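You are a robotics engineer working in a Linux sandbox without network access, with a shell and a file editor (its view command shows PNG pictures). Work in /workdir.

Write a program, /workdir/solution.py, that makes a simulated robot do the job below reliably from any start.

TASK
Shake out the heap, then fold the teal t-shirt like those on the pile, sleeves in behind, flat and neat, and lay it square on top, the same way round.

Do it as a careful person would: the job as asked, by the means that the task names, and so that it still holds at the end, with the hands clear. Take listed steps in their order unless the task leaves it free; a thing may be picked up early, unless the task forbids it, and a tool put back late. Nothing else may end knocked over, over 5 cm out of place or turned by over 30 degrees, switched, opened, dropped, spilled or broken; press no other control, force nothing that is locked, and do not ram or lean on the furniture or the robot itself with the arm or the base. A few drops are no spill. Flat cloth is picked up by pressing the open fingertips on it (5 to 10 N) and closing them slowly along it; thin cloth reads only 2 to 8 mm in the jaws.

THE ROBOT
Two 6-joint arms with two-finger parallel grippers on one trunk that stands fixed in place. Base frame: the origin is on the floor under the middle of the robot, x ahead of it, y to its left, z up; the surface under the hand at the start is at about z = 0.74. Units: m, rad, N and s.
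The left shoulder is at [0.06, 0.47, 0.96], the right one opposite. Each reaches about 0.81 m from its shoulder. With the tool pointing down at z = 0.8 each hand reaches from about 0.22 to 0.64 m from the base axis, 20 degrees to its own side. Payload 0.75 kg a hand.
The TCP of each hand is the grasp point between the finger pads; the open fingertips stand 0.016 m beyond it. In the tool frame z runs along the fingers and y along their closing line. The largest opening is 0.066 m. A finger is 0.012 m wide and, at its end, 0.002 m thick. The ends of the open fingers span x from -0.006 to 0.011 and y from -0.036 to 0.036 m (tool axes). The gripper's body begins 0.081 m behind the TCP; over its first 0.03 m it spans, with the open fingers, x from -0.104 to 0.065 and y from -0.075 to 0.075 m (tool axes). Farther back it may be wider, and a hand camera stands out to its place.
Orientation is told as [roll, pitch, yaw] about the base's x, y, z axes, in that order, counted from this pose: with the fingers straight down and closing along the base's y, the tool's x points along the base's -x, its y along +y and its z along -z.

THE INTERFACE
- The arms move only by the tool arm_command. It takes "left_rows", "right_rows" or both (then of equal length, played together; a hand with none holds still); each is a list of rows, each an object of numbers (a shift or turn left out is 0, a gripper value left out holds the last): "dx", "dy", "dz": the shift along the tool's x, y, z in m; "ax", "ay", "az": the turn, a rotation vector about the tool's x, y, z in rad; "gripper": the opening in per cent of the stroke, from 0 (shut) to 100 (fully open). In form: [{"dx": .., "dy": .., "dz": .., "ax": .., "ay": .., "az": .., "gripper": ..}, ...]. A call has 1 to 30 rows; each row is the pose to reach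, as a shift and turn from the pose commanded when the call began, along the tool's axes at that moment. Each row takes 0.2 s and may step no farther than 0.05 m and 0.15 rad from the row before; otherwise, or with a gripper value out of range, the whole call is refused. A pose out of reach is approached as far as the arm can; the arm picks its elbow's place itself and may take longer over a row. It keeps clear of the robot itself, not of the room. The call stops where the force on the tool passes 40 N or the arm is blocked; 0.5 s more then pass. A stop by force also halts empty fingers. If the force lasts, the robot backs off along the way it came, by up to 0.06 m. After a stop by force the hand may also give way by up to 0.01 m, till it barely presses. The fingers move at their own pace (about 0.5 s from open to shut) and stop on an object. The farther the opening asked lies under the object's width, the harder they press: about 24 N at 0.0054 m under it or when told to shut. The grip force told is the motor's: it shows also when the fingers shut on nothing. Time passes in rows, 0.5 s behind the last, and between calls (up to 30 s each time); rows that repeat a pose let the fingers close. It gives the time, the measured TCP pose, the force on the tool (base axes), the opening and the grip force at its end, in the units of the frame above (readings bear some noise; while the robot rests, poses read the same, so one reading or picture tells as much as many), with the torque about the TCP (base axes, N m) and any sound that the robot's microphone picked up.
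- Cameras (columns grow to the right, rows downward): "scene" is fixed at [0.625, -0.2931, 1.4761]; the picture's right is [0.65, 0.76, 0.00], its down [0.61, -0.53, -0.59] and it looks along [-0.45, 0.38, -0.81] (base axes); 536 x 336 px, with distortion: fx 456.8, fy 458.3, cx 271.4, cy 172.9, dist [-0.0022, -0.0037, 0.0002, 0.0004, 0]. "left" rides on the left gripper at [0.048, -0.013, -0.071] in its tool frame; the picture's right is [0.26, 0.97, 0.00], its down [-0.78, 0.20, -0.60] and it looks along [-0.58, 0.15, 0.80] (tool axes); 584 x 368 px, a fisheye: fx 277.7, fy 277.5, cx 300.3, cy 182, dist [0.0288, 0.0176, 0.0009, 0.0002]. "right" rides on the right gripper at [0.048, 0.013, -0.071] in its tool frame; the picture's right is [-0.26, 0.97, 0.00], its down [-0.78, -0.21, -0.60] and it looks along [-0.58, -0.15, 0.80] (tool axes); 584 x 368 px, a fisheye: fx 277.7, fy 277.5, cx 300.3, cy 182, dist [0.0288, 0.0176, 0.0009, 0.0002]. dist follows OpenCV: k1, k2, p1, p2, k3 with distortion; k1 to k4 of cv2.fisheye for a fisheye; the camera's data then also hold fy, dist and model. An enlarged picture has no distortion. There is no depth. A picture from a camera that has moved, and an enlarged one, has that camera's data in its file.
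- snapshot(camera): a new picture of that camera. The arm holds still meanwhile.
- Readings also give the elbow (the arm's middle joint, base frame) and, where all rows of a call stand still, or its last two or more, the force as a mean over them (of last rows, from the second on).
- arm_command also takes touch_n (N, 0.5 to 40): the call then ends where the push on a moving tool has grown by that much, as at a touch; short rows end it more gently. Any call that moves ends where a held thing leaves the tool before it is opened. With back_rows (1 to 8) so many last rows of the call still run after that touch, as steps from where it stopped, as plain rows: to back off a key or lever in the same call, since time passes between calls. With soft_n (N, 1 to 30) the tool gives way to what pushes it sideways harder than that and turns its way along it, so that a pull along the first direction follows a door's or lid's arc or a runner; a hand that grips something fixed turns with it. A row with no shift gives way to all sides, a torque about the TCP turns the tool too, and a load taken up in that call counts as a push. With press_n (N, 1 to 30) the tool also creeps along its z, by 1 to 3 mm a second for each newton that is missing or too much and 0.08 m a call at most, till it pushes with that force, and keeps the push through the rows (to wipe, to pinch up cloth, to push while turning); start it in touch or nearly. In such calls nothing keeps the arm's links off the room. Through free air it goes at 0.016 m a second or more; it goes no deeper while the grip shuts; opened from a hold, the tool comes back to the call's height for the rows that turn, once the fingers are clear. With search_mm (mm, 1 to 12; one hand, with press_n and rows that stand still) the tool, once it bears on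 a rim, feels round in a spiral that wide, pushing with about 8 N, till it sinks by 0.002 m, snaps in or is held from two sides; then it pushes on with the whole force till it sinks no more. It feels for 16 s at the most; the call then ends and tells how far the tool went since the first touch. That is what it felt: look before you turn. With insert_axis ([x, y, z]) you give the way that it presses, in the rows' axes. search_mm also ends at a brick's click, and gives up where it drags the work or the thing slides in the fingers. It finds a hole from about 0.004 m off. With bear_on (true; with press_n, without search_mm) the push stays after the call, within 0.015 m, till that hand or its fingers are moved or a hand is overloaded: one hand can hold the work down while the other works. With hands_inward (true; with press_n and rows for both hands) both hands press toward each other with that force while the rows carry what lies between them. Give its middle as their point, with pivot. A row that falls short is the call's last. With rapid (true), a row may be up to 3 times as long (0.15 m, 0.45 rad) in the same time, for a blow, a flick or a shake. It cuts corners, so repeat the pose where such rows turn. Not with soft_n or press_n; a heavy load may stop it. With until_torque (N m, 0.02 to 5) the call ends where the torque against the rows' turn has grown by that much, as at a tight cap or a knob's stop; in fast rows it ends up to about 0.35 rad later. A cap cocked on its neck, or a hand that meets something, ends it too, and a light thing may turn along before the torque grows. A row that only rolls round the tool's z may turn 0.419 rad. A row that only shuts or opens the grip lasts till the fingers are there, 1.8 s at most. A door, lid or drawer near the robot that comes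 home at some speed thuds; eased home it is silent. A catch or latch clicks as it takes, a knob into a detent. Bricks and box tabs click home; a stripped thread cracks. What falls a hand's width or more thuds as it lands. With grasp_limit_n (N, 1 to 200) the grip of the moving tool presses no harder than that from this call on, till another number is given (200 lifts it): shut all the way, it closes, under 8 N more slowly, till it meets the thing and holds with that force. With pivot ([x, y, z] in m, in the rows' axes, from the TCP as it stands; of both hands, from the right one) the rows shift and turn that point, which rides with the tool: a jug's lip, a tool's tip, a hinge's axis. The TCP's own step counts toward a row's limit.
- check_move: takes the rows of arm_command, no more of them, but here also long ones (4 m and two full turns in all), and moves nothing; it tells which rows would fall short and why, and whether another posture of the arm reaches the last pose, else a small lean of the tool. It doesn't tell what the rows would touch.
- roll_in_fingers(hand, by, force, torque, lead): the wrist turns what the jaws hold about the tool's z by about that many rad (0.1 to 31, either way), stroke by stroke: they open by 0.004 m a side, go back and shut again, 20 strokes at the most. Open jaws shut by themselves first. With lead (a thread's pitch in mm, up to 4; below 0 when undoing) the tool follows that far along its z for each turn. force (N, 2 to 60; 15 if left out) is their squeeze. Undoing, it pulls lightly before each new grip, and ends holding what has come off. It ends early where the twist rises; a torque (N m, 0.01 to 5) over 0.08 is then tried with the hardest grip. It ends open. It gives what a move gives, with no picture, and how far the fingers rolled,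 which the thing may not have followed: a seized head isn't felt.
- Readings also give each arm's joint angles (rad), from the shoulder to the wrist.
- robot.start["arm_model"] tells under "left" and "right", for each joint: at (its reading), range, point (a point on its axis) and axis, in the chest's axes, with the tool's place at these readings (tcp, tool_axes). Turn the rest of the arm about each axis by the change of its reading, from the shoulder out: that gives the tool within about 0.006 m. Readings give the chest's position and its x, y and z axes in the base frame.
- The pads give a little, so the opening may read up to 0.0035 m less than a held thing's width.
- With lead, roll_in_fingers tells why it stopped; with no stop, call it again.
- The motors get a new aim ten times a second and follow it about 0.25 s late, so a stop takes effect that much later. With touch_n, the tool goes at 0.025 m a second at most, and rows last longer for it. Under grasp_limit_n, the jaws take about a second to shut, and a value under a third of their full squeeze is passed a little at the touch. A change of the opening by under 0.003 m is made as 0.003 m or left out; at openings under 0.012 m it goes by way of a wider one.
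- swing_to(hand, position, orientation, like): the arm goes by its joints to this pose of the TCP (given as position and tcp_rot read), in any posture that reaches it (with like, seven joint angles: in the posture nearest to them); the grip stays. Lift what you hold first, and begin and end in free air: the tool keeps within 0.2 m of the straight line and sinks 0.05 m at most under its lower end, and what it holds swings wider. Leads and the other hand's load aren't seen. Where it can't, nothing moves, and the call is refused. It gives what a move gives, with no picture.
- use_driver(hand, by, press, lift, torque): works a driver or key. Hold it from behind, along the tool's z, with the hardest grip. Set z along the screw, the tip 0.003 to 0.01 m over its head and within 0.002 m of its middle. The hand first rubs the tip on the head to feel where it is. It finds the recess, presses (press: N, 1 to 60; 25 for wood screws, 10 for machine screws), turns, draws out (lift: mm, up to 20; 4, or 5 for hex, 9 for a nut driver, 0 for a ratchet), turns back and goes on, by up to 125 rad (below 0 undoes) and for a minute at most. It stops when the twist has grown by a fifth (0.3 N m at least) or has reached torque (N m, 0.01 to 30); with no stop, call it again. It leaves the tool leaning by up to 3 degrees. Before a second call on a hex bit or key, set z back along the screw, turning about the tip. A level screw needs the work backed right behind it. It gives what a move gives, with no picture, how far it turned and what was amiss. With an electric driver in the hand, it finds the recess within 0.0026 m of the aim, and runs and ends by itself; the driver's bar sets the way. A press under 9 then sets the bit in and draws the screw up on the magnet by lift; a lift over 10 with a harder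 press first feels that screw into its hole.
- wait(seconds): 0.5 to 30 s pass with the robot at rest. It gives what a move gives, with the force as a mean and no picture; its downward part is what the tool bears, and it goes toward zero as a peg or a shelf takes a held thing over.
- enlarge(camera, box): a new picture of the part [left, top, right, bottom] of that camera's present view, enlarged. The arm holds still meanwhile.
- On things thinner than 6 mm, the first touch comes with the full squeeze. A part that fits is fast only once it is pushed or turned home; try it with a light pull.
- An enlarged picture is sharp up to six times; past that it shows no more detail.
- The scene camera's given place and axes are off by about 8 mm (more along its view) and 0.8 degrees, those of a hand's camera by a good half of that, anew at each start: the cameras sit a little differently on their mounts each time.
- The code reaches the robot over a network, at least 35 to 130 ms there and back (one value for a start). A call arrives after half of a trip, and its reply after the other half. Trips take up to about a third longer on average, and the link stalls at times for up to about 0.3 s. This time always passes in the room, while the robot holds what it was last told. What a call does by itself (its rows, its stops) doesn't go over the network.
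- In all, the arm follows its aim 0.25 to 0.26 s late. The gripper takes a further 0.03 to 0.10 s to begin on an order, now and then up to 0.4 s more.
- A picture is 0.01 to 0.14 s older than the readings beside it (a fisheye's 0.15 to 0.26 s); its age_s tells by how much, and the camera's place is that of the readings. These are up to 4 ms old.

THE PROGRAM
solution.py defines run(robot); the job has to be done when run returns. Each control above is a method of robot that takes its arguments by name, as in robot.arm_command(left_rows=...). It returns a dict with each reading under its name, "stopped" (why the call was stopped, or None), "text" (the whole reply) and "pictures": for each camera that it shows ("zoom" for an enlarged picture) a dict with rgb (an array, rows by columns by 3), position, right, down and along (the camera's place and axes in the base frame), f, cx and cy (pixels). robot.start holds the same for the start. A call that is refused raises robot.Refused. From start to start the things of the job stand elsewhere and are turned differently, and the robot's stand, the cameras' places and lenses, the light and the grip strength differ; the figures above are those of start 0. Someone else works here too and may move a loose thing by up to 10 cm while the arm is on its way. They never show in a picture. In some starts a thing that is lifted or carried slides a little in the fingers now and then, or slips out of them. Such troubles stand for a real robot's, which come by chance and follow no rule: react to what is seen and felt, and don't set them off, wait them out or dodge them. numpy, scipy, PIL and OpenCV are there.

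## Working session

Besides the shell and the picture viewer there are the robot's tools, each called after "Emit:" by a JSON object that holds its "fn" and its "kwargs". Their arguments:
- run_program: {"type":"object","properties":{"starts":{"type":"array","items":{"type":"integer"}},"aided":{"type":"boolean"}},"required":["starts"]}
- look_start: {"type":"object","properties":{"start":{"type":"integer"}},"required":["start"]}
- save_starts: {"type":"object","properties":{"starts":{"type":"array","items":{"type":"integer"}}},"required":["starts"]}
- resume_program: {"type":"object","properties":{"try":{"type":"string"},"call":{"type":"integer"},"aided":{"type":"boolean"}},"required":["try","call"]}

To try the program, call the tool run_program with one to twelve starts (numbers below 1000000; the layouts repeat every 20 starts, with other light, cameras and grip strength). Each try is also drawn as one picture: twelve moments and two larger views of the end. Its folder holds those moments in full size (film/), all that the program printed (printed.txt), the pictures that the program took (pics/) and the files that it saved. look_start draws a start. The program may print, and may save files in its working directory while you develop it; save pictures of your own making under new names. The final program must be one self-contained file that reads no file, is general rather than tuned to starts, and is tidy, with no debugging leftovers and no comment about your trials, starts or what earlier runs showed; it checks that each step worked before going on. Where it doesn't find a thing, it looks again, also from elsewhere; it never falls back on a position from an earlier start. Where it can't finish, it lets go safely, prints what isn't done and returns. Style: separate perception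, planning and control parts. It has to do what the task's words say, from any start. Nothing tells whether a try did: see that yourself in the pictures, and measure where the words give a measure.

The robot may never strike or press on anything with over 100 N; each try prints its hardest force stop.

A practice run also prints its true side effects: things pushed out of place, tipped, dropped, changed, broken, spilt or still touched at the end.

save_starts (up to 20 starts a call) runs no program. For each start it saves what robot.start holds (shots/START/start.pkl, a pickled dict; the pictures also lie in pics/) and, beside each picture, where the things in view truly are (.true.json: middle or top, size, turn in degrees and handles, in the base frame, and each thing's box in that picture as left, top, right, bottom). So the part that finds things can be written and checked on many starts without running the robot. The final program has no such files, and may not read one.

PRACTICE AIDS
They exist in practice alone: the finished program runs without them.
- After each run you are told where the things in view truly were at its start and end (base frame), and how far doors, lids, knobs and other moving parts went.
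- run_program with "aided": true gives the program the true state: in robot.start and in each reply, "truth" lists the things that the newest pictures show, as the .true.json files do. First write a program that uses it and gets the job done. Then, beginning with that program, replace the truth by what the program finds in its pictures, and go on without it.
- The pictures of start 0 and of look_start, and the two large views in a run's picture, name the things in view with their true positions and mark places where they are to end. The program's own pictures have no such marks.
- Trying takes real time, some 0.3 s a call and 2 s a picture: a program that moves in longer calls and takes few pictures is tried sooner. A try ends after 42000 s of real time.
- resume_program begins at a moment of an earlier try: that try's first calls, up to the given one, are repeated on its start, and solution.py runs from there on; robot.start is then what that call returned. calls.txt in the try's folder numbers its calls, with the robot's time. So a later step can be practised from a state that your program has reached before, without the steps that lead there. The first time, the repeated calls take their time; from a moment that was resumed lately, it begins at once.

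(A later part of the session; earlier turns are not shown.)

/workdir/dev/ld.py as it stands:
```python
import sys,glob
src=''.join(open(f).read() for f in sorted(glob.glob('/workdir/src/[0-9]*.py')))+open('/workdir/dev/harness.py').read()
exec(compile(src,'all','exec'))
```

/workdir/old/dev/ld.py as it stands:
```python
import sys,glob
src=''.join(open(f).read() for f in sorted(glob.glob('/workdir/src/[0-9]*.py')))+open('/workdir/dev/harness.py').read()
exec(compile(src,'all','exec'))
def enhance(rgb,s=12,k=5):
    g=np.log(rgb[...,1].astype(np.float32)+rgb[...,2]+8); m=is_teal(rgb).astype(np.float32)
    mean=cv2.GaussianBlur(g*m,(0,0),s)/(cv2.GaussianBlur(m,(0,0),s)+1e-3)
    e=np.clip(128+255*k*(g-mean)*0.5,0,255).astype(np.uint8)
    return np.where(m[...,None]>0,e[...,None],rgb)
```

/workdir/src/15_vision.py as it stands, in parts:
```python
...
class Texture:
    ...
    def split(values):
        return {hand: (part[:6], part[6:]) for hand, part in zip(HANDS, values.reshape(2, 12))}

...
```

View /workdir/runs/034_start2/film.png

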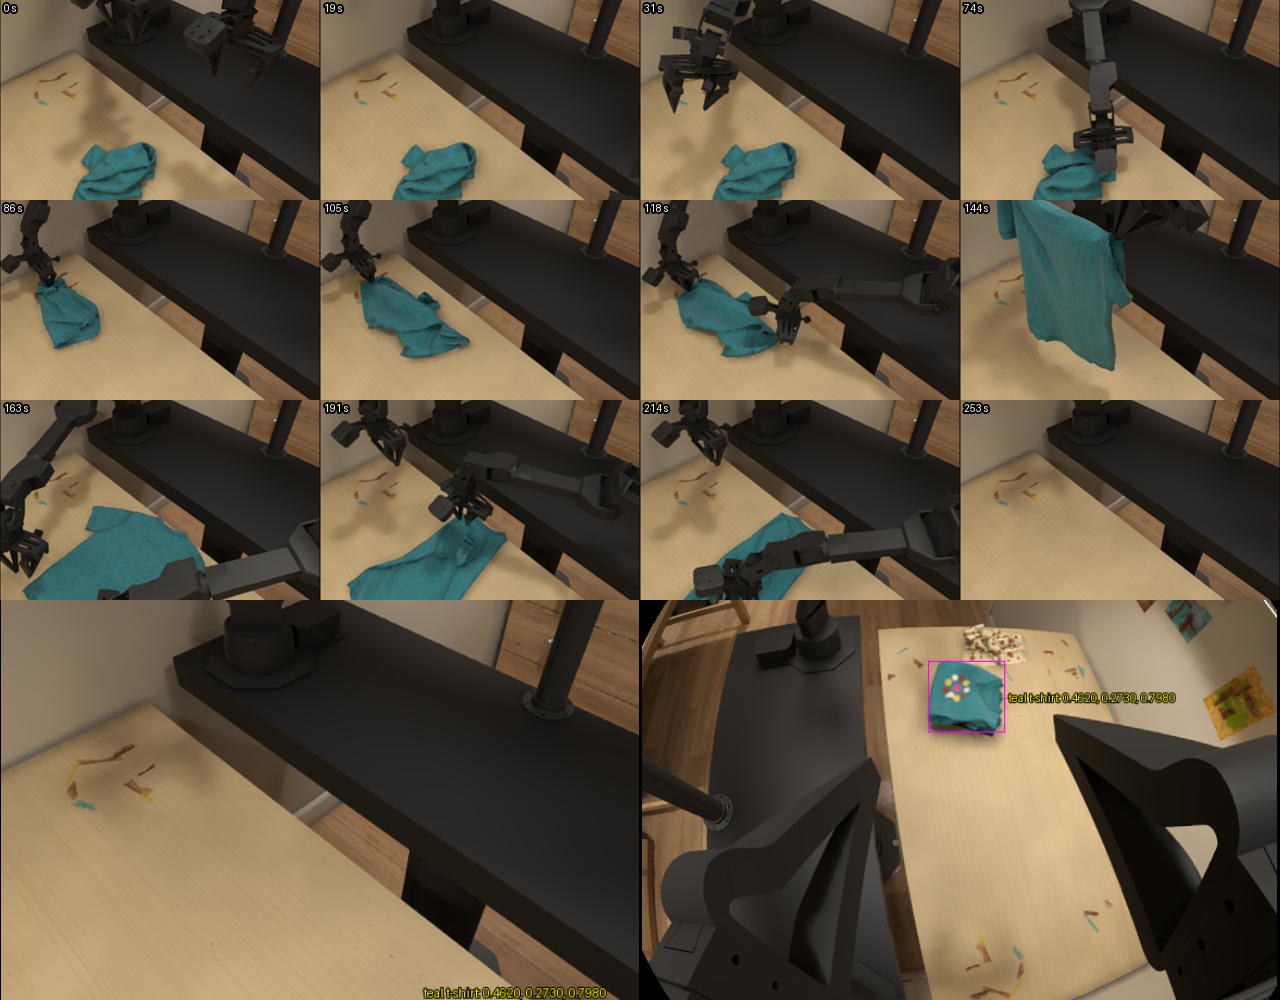

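```bash
cd /workdir; for s in 1 3 8 17 19; do echo == $s; grep '#' runs/034_start$s/log.txt | grep -v 'SHIRT\|pinched\|END\|CAL' | tail -14 | cut -c1-220; done; BOX=0.25 python3 dev/sheet.py 0.95 4 'runs/034_start2/views_1[1-7]*.pkl'
```

```text
== 1
  # span 0.247
  # LOOK 104 area 0.125 pile [0.455, 0.258, 8.98, 0.209, 0.17, 0.034] truth [0.86, 0.771, [0.28, -0.139, 0.742]] [([0.454, 0.253], -82.0), ([0.465, 0.264], -84.0)] rss 217
  # LAY hem {'left': [0.586, 0.143], 'right': [0.667, -0.103]} [0.318, 0.26, 1.0, 0.646, -0.029] [-0.557, 0.543]
  # span 0.252
  # LOOK 120 area 0.1315 pile [0.455, 0.257, 8.937, 0.207, 0.17, 0.034] truth [0.88, 0.77, [0.257, -0.165, 0.742]] [([0.454, 0.253], -82.0), ([0.465, 0.264], -84.0)] rss 217
  # ROLL right [0.369, -0.284] [0.337, -0.192]
  # ROLL left [0.284, 0.023] [0.327, -0.102]
  # LOOK 137 area 0.0935 pile [0.455, 0.258, 9.099, 0.209, 0.17, 0.034] truth [0.65, 0.776, [0.256, -0.168, 0.742]] [([0.454, 0.253], -82.0), ([0.465, 0.264], -84.0)] rss 217
  # ROLL right [0.668, -0.173] [0.635, -0.078]
  # ROLL left [0.576, 0.092] [0.607, 0.004]
  # LOOK 154 area 0.0735 pile [0.455, 0.258, 9.086, 0.209, 0.17, 0.034] truth [0.52, 0.785, [0.256, -0.168, 0.742]] [([0.454, 0.253], -82.0), ([0.465, 0.264], -84.0)] rss 217
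  # STRIP {'shoulders': [0.089, -0.084], 'middle': [0.097, -0.094], 'hem': [0.076, -0.072]} [0.174, 0.191, 0.148] 0.426
  # HALVE 0.07281097783747388
  # TROUBLE <run_path>.Trouble: the cloth is not in the fingers
== 3
  # span 0.245
  # LOOK 104 area 0.123 pile [0.469, 0.232, 24.606, 0.206, 0.171, 0.04] truth [0.85, 0.773, [0.287, -0.133, 0.742]] [([0.474, 0.243], -65.0), ([0.482, 0.249], -68.0)] rss 217
  # LAY hem {'left': [0.584, 0.145], 'right': [0.661, -0.097]} [0.307, 0.26, 1.0, 0.646, -0.029] [-0.555, 0.556]
  # span 0.247
  # LOOK 120 area 0.1285 pile [0.468, 0.234, 25.446, 0.205, 0.168, 0.04] truth [0.88, 0.769, [0.267, -0.148, 0.742]] [([0.473, 0.244], -64.0), ([0.481, 0.25], -67.0)] rss 217
  # ROLL right [0.353, -0.277] [0.325, -0.189]
  # ROLL left [0.296, 0.052] [0.346, -0.107]
  # LOOK 137 area 0.0869 pile [0.468, 0.235, 25.687, 0.205, 0.167, 0.04] truth [0.61, 0.783, [0.265, -0.149, 0.742]] [([0.473, 0.244], -64.0), ([0.481, 0.25], -67.0)] rss 217
  # ROLL right [0.665, -0.172] [0.636, -0.079]
  # ROLL left [0.596, 0.047] [0.596, 0.049]
  # LOOK 154 area 0.0743 pile [0.468, 0.235, 25.533, 0.205, 0.168, 0.04] truth [0.53, 0.78, [0.277, -0.141, 0.742]] [([0.473, 0.244], -64.0), ([0.481, 0.25], -67.0)] rss 217
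  # STRIP {'shoulders': [0.079, -0.088], 'middle': [0.087, -0.098], 'hem': [0.067, -0.101]} [0.167, 0.185, 0.169] 0.434
  # HALVE 0.06962891158225132
  # TROUBLE <run_path>.Trouble: an arm was stopped on its way
== 8
  # span 0.235
  # LOOK 104 area 0.1225 pile [0.433, 0.269, -13.677, 0.208, 0.17, 0.036] truth [0.84, 0.767, [0.26, -0.08, 0.744]] [([0.437, 0.271], -104.0), ([0.446, 0.27], -106.0)] rss 217
  # LAY shoulders {'left': [0.28, 0.035], 'right': [0.306, -0.2]} [0.112, 0.16, -1.0, 0.292, -0.077] [-1.103, 0.831]
  # span 0.235
  # LOOK 120 area 0.1244 pile [0.433, 0.27, -13.682, 0.207, 0.17, 0.036] truth [0.85, 0.774, [0.263, -0.071, 0.743]] [([0.437, 0.271], -104.0), ([0.446, 0.27], -106.0)] rss 217
  # LAY hem {'left': [0.61, 0.115], 'right': [0.67, -0.144]} [0.228, 0.16, 1.0, 0.65, -0.019] [-0.573, 0.491]
  # span 0.286
  # LOOK 136 area 0.1315 pile [0.433, 0.269, -13.715, 0.208, 0.17, 0.036] truth [0.89, 0.768, [0.252, -0.068, 0.743]] [([0.437, 0.271], -104.0), ([0.446, 0.27], -106.0)] rss 217
  # ROLL right [0.387, -0.239] [0.364, -0.087]
  # ROLL left [0.295, 0.113] [0.32, -0.047]
  # LOOK 153 area 0.093 pile [0.433, 0.269, -13.76, 0.208, 0.171, 0.036] truth [0.65, 0.782, [0.252, -0.067, 0.743]] [([0.437, 0.271], -104.0), ([0.446, 0.27], -106.0)] rss 217
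  # ROLL right [0.643, -0.16] [0.629, -0.067]
  # ROLL left [0.605, 0.09] [0.611, 0.049]
  # TROUBLE <run_path>.Trouble: the cloth is not in the fingers
== 17
  # LAY hem {'left': [0.625, 0.157], 'right': [0.65, -0.095]} [0.1, 0.06, 1.0, 0.649, -0.015] [-0.507, 0.566]
  # span 0.281
  # LOOK 120 area 0.1305 pile [0.469, 0.296, -8.636, 0.206, 0.169, 0.04] truth [0.89, 0.771, [0.25, -0.056, 0.742]] [([0.477, 0.297], -99.0), ([0.486, 0.294], -101.0)] rss 217
  # ROLL right [0.363, -0.202] [0.352, -0.081]
  # ROLL left [0.331, 0.137] [0.346, -0.017]
  # LOOK 137 area 0.0996 pile [0.469, 0.296, -8.347, 0.206, 0.168, 0.04] truth [0.69, 0.777, [0.252, -0.057, 0.742]] [([0.477, 0.297], -99.0), ([0.486, 0.294], -101.0)] rss 217
  # ROLL right [0.637, -0.157] [0.627, -0.054]
  # ROLL left [0.614, 0.09] [0.617, 0.061]
  # LOOK 154 area 0.0893 pile [0.469, 0.297, -8.688, 0.206, 0.17, 0.04] truth [0.62, 0.777, [0.257, -0.057, 0.742]] [([0.477, 0.297], -99.0), ([0.486, 0.294], -101.0)] rss 217
  # STRIP {'shoulders': [0.121, -0.098], 'middle': [0.12, -0.104], 'hem': [0.098, -0.107]} [0.218, 0.224, 0.205] 0.434
  # HALVE 0.09519093721050491
  # LOOK 167 area 0.0452 pile [0.469, 0.297, -8.629, 0.206, 0.169, 0.04] truth [0.34, 0.795, [0.484, 0.091, 0.769]] [([0.477, 0.297], -99.0), ([0.486, 0.294], -101.0)] rss 217
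  # CLAMP packet [0.47, 0.016, -3.404, 0.238, 0.205] share 0.9600000000000002 {'left': -1.5707963267948966, 'right': np.float64(1.35)} {'left': 0.66, 'right': 0.78} {'left': 0.85, 'right': 1.0} [[-0.004, 0.102], [-0.015,
  # LOOK 179 area 0.0427 pile [0.469, 0.297, -8.629, 0.206, 0.169, 0.04] truth [0.28, 0.847, [0.442, 0.35, 0.819]] [([0.475, 0.305], -99.0), ([0.485, 0.3], -102.0)] rss 217
== 19
  # span 0.261
  # LOOK 132 area 0.1295 pile [0.466, 0.299, 0.253, 0.204, 0.164, 0.042] truth [0.87, 0.773, [0.251, -0.038, 0.742]] [([0.475, 0.303], -90.0), ([0.486, 0.306], -92.0)] rss 217
  # LAY hem {'left': [0.639, 0.053], 'right': [0.628, -0.18]} [-0.046, 0.04, 1.0, 0.649, -0.024] [-0.624, 0.472]
  # span 0.251
  # LOOK 148 area 0.1296 pile [0.466, 0.299, 0.376, 0.204, 0.164, 0.042] truth [0.88, 0.774, [0.249, -0.042, 0.742]] [([0.475, 0.303], -90.0), ([0.486, 0.306], -92.0)] rss 217
  # ROLL right [0.311, -0.213] [0.301, -0.088]
  # ROLL left [0.3, 0.12] [0.311, -0.022]
  # LOOK 165 area 0.0901 pile [0.466, 0.299, 0.379, 0.204, 0.164, 0.042] truth [0.63, 0.773, [0.247, -0.041, 0.742]] [([0.475, 0.303], -90.0), ([0.486, 0.306], -92.0)] rss 217
  # ROLL right [0.63, -0.164] [0.621, -0.063]
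  # ROLL left [0.608, 0.095] [0.614, 0.031]
  # LOOK 182 area 0.0805 pile [0.466, 0.299, 0.442, 0.204, 0.164, 0.042] truth [0.56, 0.78, [0.249, -0.039, 0.742]] [([0.475, 0.303], -90.0), ([0.486, 0.306], -92.0)] rss 217
  # STRIP {'shoulders': [0.098, -0.088], 'middle': [0.109, -0.1], 'hem': [0.101, -0.092]} [0.186, 0.209, 0.193] 0.424
  # HALVE 0.07888463968554445
  # TROUBLE <run_path>.Trouble: an arm was stopped on its way
5 (950, 1900, 3)
```

View /workdir/m.png

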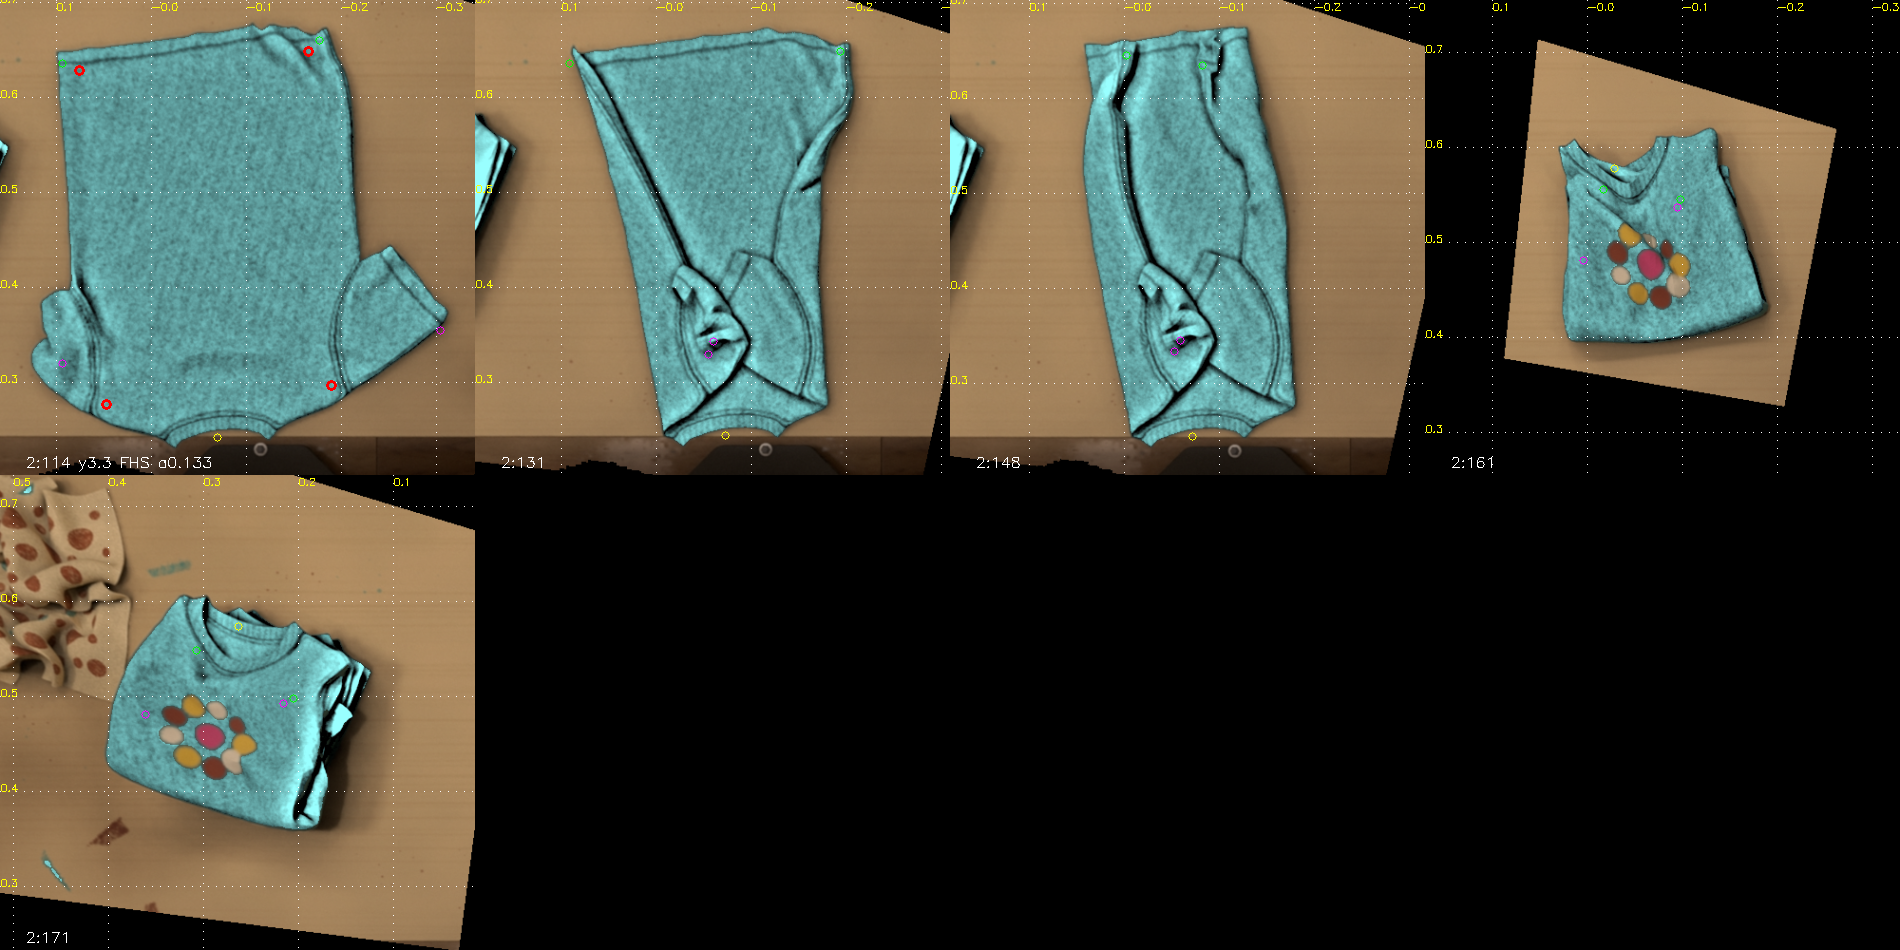

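```bash
cd /workdir; for s in 0 5 9; do echo == $s; grep '#' runs/034_start$s/log.txt | grep 'LAY\|HANG\|pinched\|TROUBLE\|span' | sed -e 's/\[-\?[0-9.]*, -\?[0-9.]*, \(-\?[0-9.]*\)\], /\1 /g' | cut -c4-110 | tr '\n' ' ' | sed 's/# LAY/\nLAY/g; s/# HANG/\nHANG/g'; echo; done; python3 dev/sheet.py 0.6 6 'runs/034_start0/views_*.pkl' 'runs/034_start5/views_*.pkl'
```

```text
== 0
 HANG [0.373, -0.036]  pinched [(0.746 12.4 0.011)]  HANG [0.509, -0.238]  pinched [(0.743 8.2 0.007)]  LAY ends {'left': [0.465, -0.12], 'right': [0.428, -0.502]} [-0.096, 0.0, 1.0, 0.54, -0.091] [-0.819, 0.21  pinched [(0.749 1.2 0.0034), (0.745 25.2 0.008)]  span 0.412  HANG [0.546, -0.29]  pinched [(0.745 6.9 0.0067)]  HANG [0.416, -0.109]  pinched [(0.742 7.5 0.0032)]  HANG [0.451, -0.168]  pinched [(0.743 6.9 0.0074)]  HANG [0.331, -0.208]  pinched [(0.743 14.6 0.0034)]  HANG [0.379, -0.235]  pinched [(0.744 16.2 0.005)]  HANG [0.439, -0.205]  pinched [(0.745 11.1 0.0075)]  LAY ends {'left': [0.462, -0.104], 'right': [0.39, -0.498]} [-0.182, 0.0, 1.0, 0.54, -0.091] [-0.96, -0.08  pinched [(0.747 3.3 0.0042), (0.742 19.4 0.0029)]  span 0.44  HANG [0.545, -0.299]  pinched [(0.744 1.0 0.0035)]  TROUBLE <run_path>.Trouble: the shirt does not lie flat 
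== 5
 HANG [0.57, -0.109]  pinched [(0.75 12.7 0.0059)]  HANG [0.316, -0.247]  pinched [(0.742 25.3 0.005)]  LAY ends {'left': [0.454, -0.095], 'right': [0.415, -0.52]} [-0.091, 0.0, 1.0, 0.54, -0.09] [-0.962, 0.159  pinched [(0.747 5.9 0.0034), (0.744 22.2 0.0034)]  span 0.435  HANG [0.538, -0.303]  pinched [(0.743 4.9 0.0076)]  HANG [0.413, -0.077]  pinched [(0.74 6.1 0.0064)]  LAY ends {'left': [0.459, -0.096], 'right': [0.416, -0.5]} [-0.105, 0.0, 1.0, 0.54, -0.09] [-0.958, 0.216]  pinched [(0.749 2.7 0.0031), (0.743 11.9 0.0039)]  span 0.472  LAY shoulders {'left': [0.299, -0.118], 'right': [0.437, -0.308]} [0.63, 1.5, 1.0, 0.4, 0.04] [-1.485, 0.1  pinched [(0.745 7.1 0.0036), (0.741 9.0 0.0025)]  span 0.246  LAY shoulders {'left': [0.522, 0.042], 'right': [0.264, 0.042]} [-1.571, 0.14, -1.0, 0.292, -0.068] [-1.64  pinched [(0.747 6.8 0.0036), (0.741 10.1 0.0036)]  span 0.251  HANG [0.265, 0.096]  pinched [(0.744 6.4 0.0081)]  HANG [0.49, -0.173]  pinched [(0.743 2.2 0.0062)]  HANG [0.467, -0.193]  pinched [(0.743 2.2 0.0039)]  TROUBLE <run_path>.Trouble: the shirt does not lie flat 
== 9
 HANG [0.405, 0.016]  pinched [(0.744 8.4 0.0051)]  HANG [0.385, -0.21]  pinched [(0.745 15.9 0.0048)]  HANG [0.449, -0.224]  pinched [(0.743 16.9 0.0048)]  LAY ends {'left': [0.363, -0.119], 'right': [0.419, -0.514]} [0.141, 0.0, 1.0, 0.54, -0.107] [-0.795, 0.17  pinched [(0.747 1.7 0.0024), (0.744 17.4 0.0048)]  span 0.499  LAY shoulders {'left': [0.317, -0.141], 'right': [0.47, -0.321]} [0.704, 1.5, 1.0, 0.4, 0.04] [-1.472, 0.0  TROUBLE <run_path>.Trouble: the cloth is not in the fingers  LAY shoulders {'left': [0.312, -0.143], 'right': [0.467, -0.325]} [0.706, 1.5, 1.0, 0.4, 0.04] [-1.48, 0.0  pinched [(0.746 9.1 0.0024), (0.742 10.9 0.0031)]  span 0.242  HANG [0.271, -0.273]  pinched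 [(0.741 10.5 0.0034)]  HANG [0.48, -0.077]  pinched [(0.744 8.0 0.0037)]  HANG [0.389, -0.172]  pinched [(0.742 10.4 0.0034)]  LAY ends {'left': [0.411, -0.086], 'right': [0.427, -0.495]} [0.038, 0.0, 1.0, 0.54, -0.107] [-0.708, 0.23  pinched [(0.745 3.2 0.0034), (0.743 15.3 0.0041)]  span 0.489  LAY shoulders {'left': [0.473, 0.064], 'right': [0.31, -0.105]} [-0.768, 0.22, -1.0, 0.295, -0.099] [-1.37  pinched [(0.742 4.3 0.0034), (0.742 8.2 0.0031)]  span 0.264  TROUBLE <run_path>.Trouble: the shirt does not lie flat 
22 (1296, 1944, 3)
```

View /workdir/m.png

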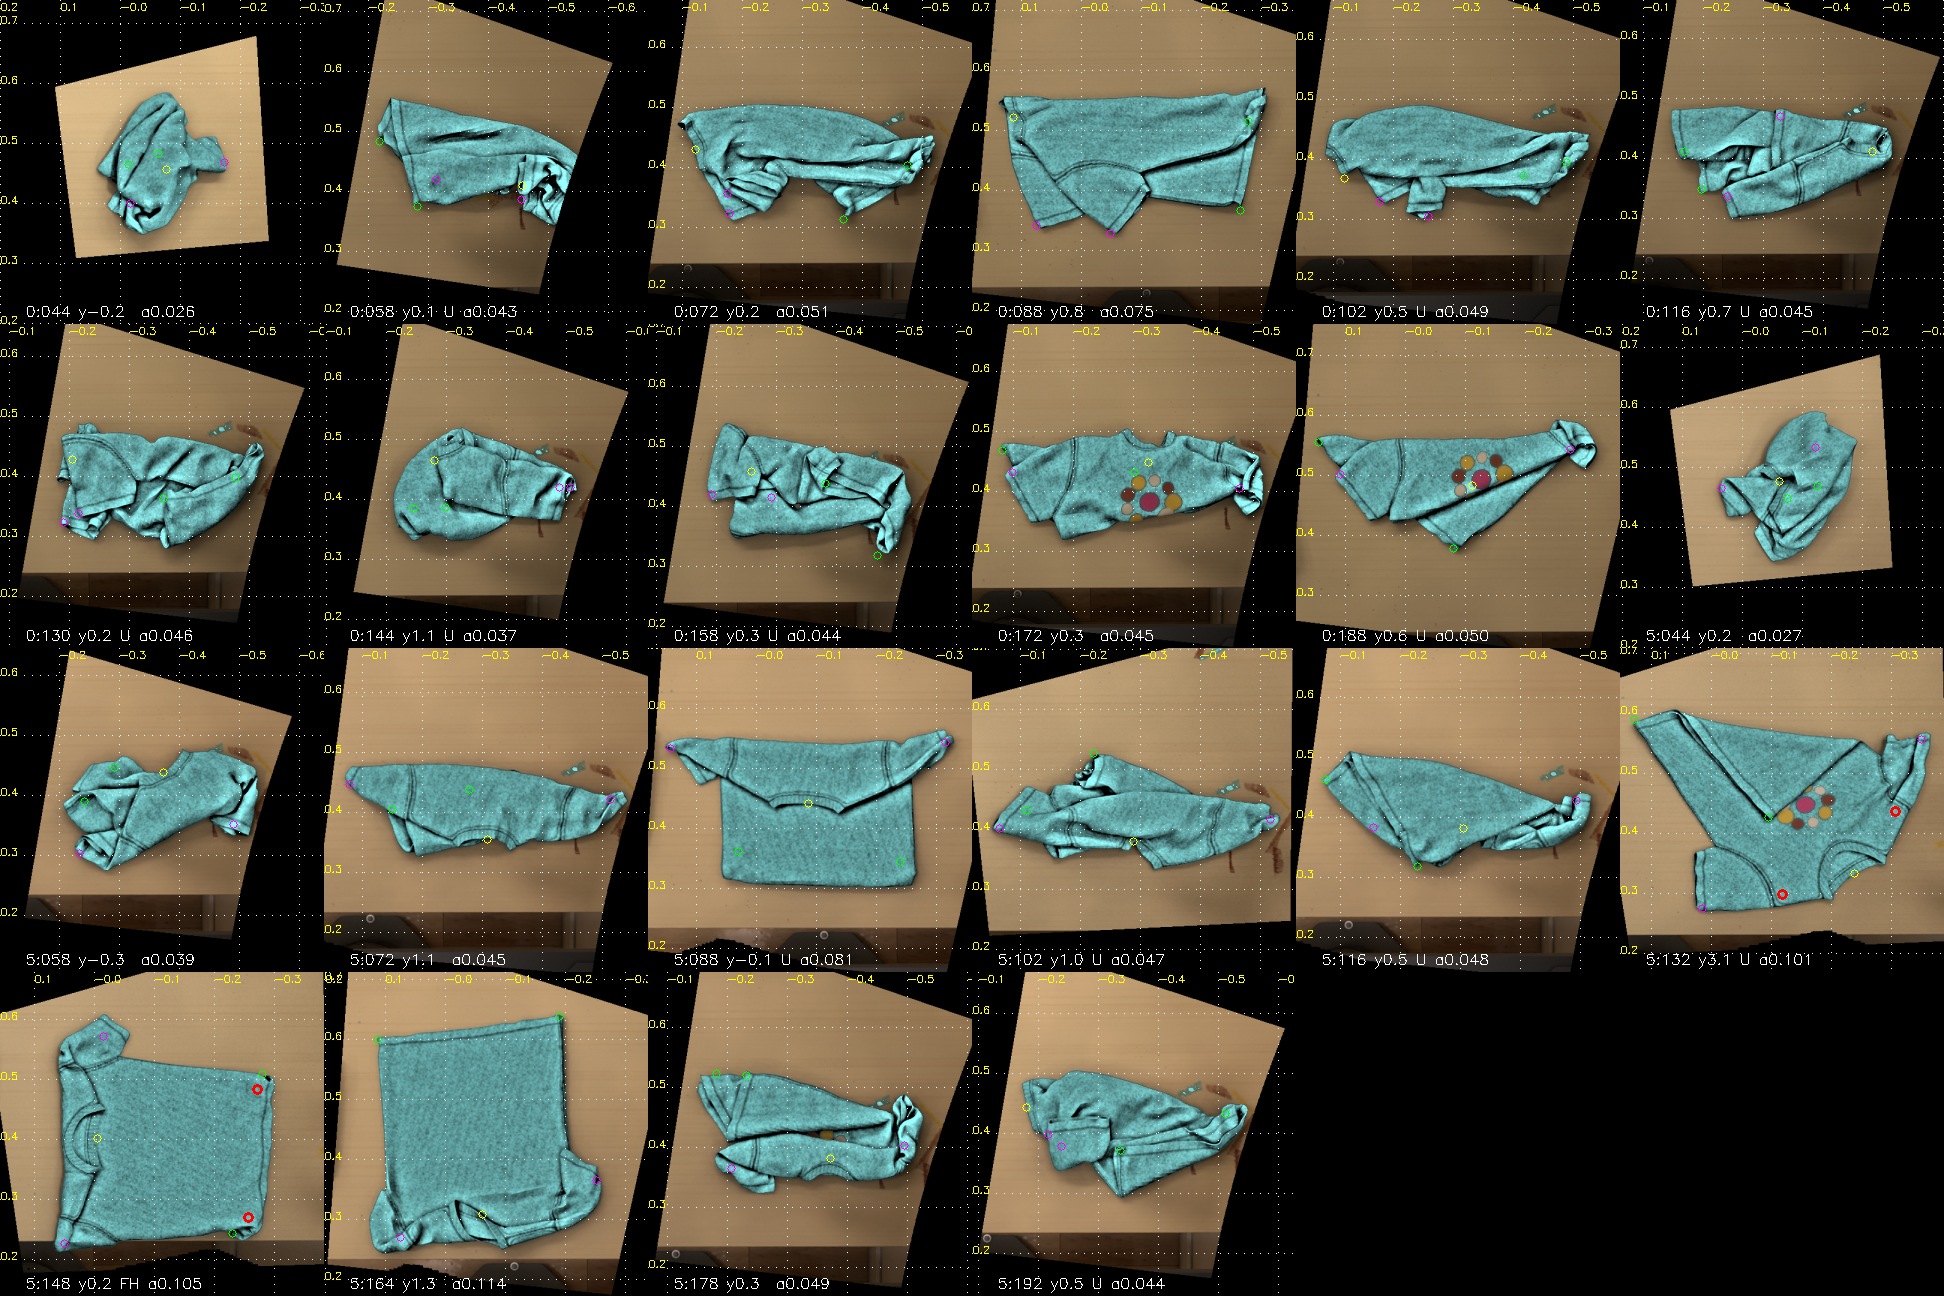

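```bash
cd /workdir; for s in 10 16 18; do echo == $s; grep '#' runs/034_start$s/log.txt | grep 'LAY\|HANG\|pinched\|TROUBLE\|span' | python3 -c "
import sys,re
for l in sys.stdin:
    if 'pinched' in l: print(re.findall(r'\], (0\.\d+)\)',l),end=' ')
    elif 'span' in l: print(l[4:].strip(),end='')
    elif 'TROUBLE' in l: print('TROUBLE',end='')
    else: print(' |',' '.join(l.split()[1:3 if 'LAY' in l else 2]),end=' ')
"; echo; done; python3 dev/sheet.py 0.5 7 'runs/034_start9/views_1[0-4]*.pkl' 'runs/034_start10/views_*.pkl' 'runs/034_start16/views_*.pkl' 'runs/034_start18/views_*.pkl'
```

```text
== 10
 | HANG ['0.0032']  | HANG ['0.0036']  | LAY ends ['0.0024', '0.0036'] span 0.523 | LAY shoulders ['0.0028', '0.0024'] span 0.235 | HANG ['0.0036']  | HANG ['0.0052']  | LAY ends ['0.0032', '0.0052'] span 0.494 | LAY shoulders TROUBLE | LAY shoulders ['0.0032', '0.0044'] span 0.234 | LAY shoulders ['0.0036', '0.0044'] span 0.248 | LAY shoulders ['0.0032', '0.0048'] span 0.256TROUBLE
== 16
 | HANG ['0.0092']  | HANG ['0.0051']  | HANG ['0.0061']  | LAY ends ['0.0031', '0.0031'] span 0.39 | HANG ['0.0034']  | HANG ['0.0031']  | LAY ends ['0.0044', '0.0034'] span 0.473 | LAY shoulders ['0.002', '0.0034'] span 0.277 | LAY shoulders ['0.0017', '0.0041'] span 0.257 | LAY shoulders ['0.0017', '0.0051'] span 0.26 | LAY shoulders ['0.0024', '0.0027'] span 0.239TROUBLE
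== 18
 | HANG ['0.0094']  | HANG ['0.0039']  | HANG ['0.0046']  | HANG ['0.0046']  | HANG ['0.0057']  | LAY ends ['0.0044', '0.0023'] span 0.512 | LAY shoulders ['0.0028', '0.0025'] span 0.323 | HANG ['0.0044']  | HANG ['0.003']  | LAY ends ['0.0032', '0.0035'] span 0.474 | HANG ['0.0025'] TROUBLE
37 (1620, 1890, 3)
```

View /workdir/m.png

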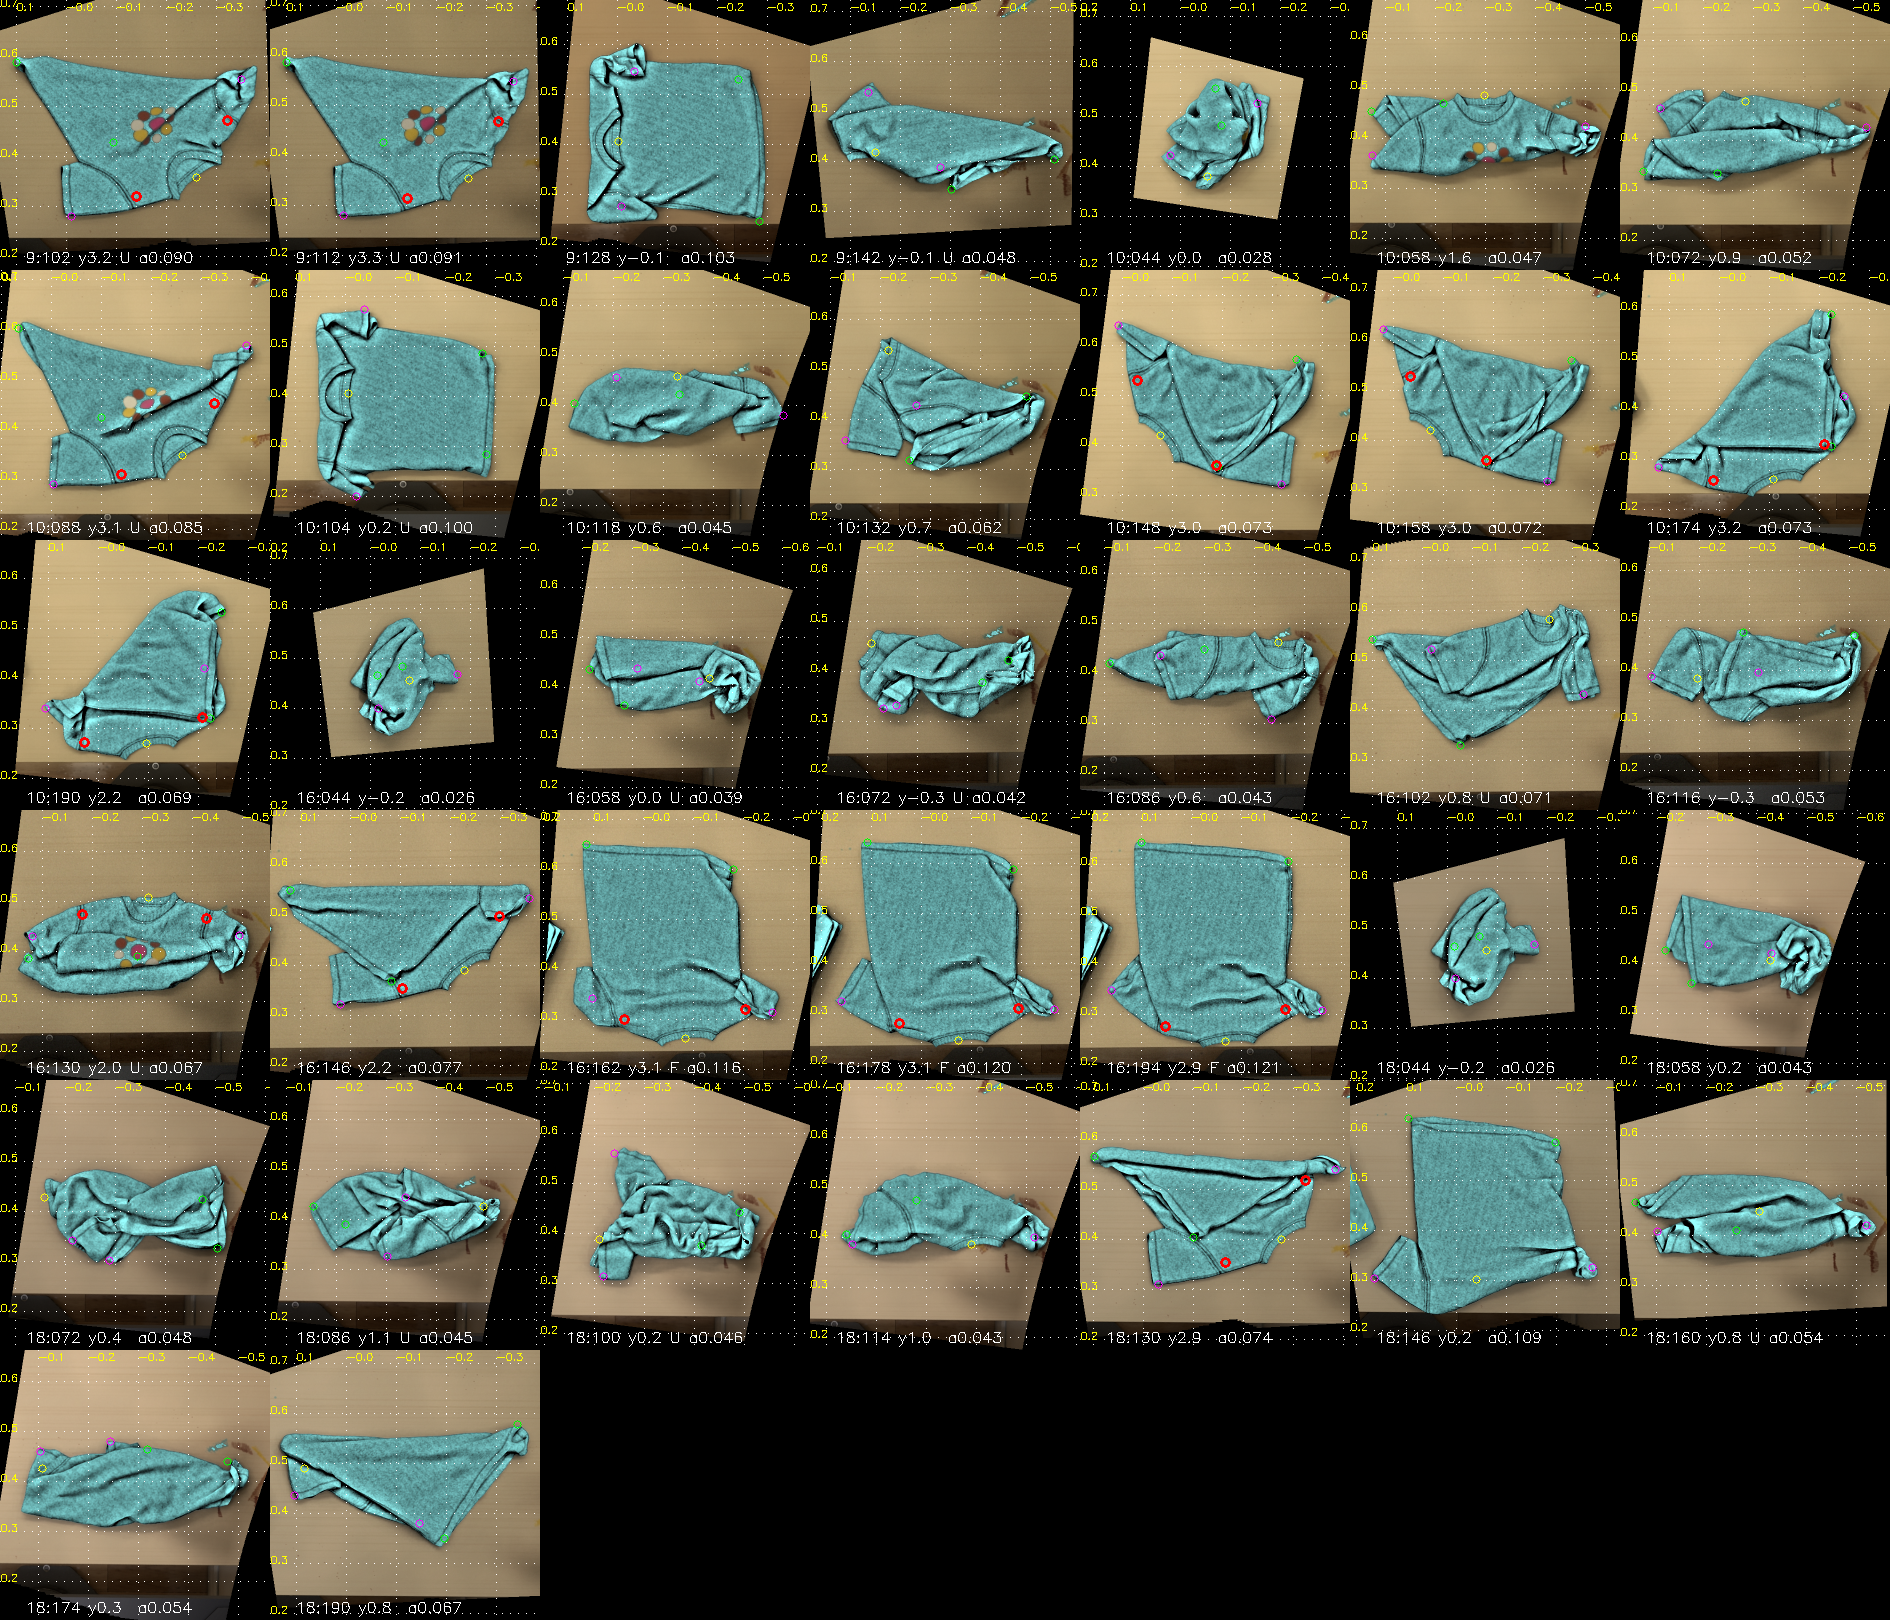

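```bash
cd /workdir; BOX=0.25 python3 dev/sheet.py 0.76 5 runs/034_start{1,3,17}/views_120.pkl runs/034_start8/views_136.pkl runs/034_start19/views_148.pkl runs/034_start{1,3,17}/views_137.pkl runs/034_start8/views_153.pkl runs/034_start19/views_165.pkl runs/034_start{1,3,17}/views_154.pkl runs/034_start17/views_167.pkl runs/034_start19/views_182.pkl; for r in 026 027 028 029 030 031 032 033; do echo $r $(ls runs/${r}_start5/ | grep -c top_) $(head -1 runs/${r}_start5/log.txt | cut -c1-20); done
```

```text
15 (1140, 1900, 3)
026 0 # over right -8.88
027 2 # over right -8.88
028 1 193 arm_command t=28
029 2 # roll right [ 0.3
030 1 230 arm_command t=33
031 0 254 arm_command t=35
032 0 254 arm_command t=35
033 0 254 arm_command t=35
```

View /workdir/m.png

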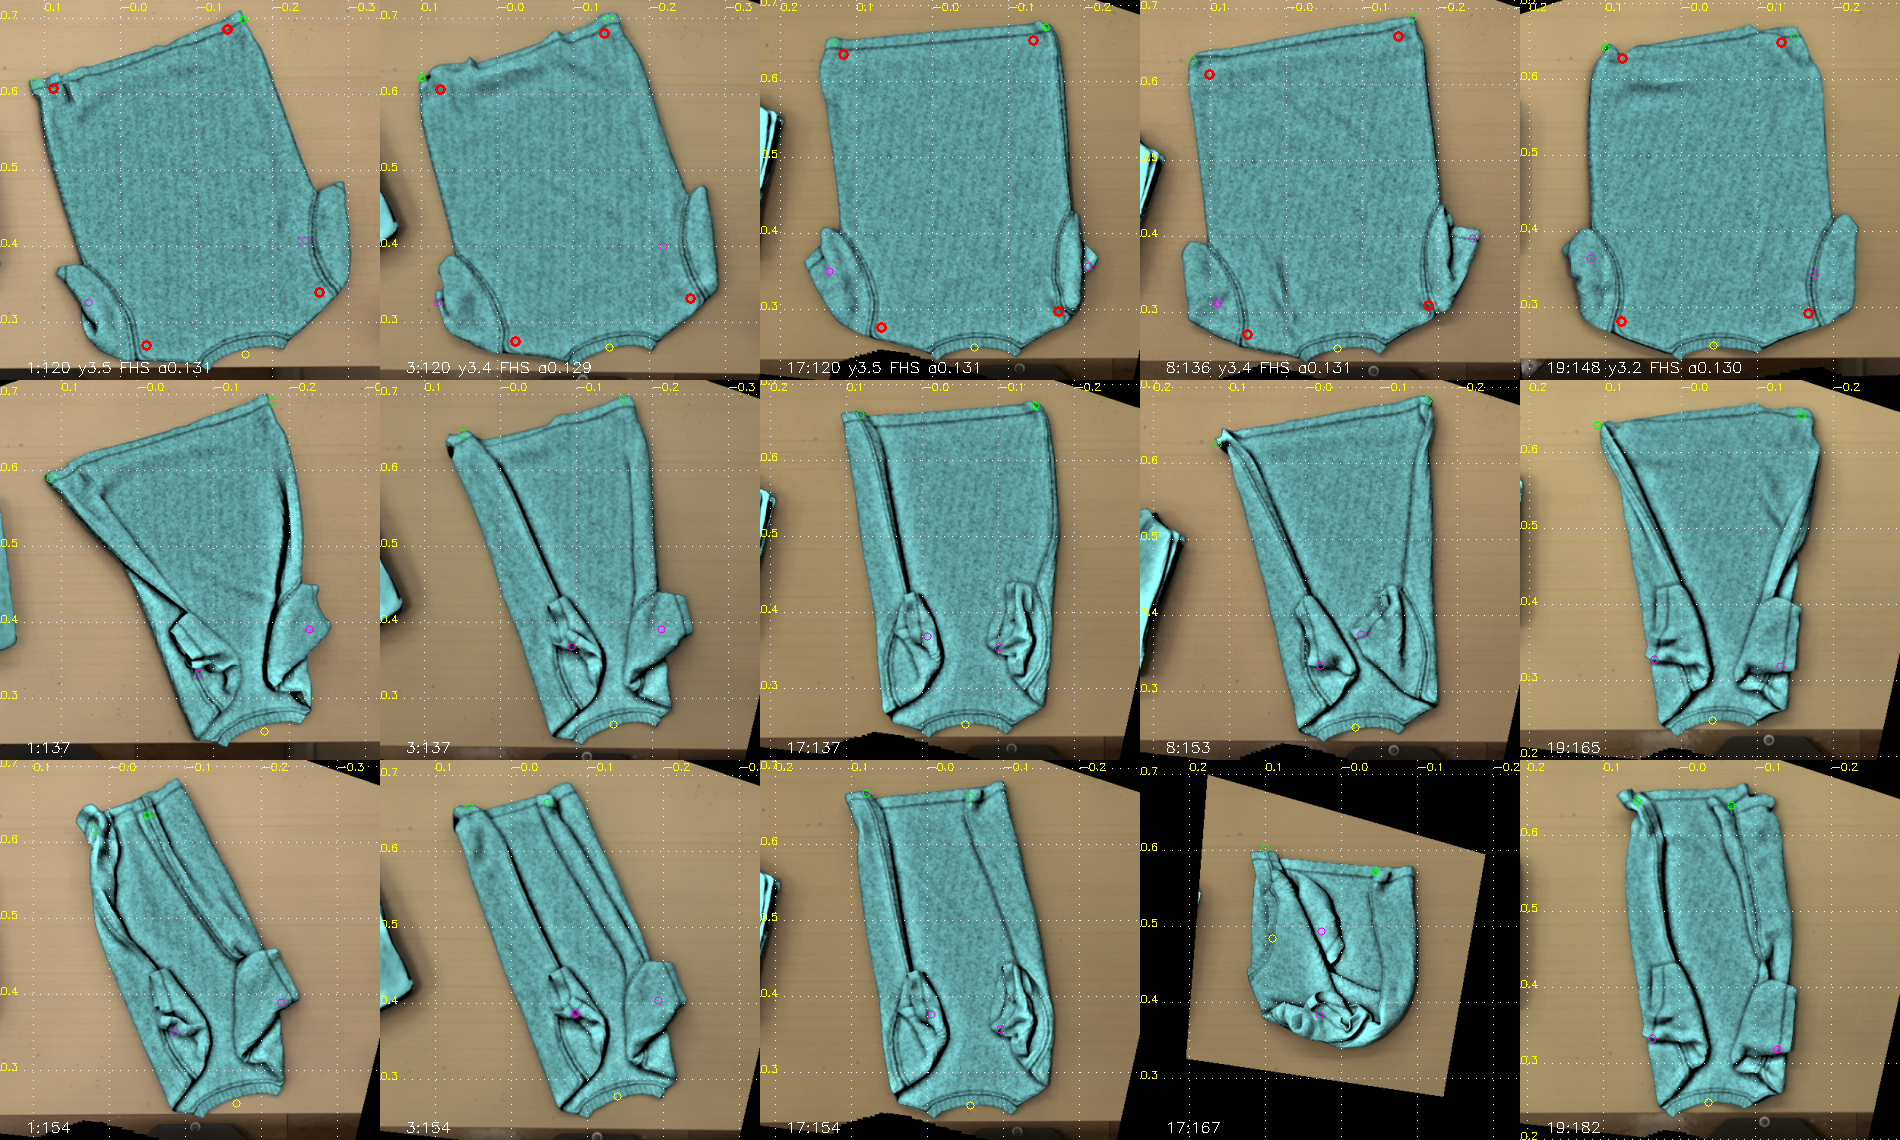

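```bash
cd /workdir; ls runs/034_start{9,19,8,17}/views* | tr '\n' ' ' | sed 's/runs.034_start//g; s/views_//g; s/.pkl//g'; BOX=0.26 python3 dev/sheet.py 0.72 5 runs/034_start{1,2,3,17,8}/views_104.pkl runs/034_start8/views_120.pkl runs/034_start19/views_1[13]*.pkl runs/034_start16/views_194.pkl runs/034_start1/views_088.pkl
```

```text
17/044 17/058 17/072 17/088 17/104 17/120 17/137 17/154 17/167 17/179 19/044 19/058 19/072 19/086 19/100 19/116 19/132 19/148 19/165 19/182 8/044 8/058 8/072 8/088 8/104 8/120 8/136 8/153 9/044 9/058 9/072 9/086 9/102 9/112 9/128 9/142 9/156 9/170 9/186 10 (748, 1870, 3)
```

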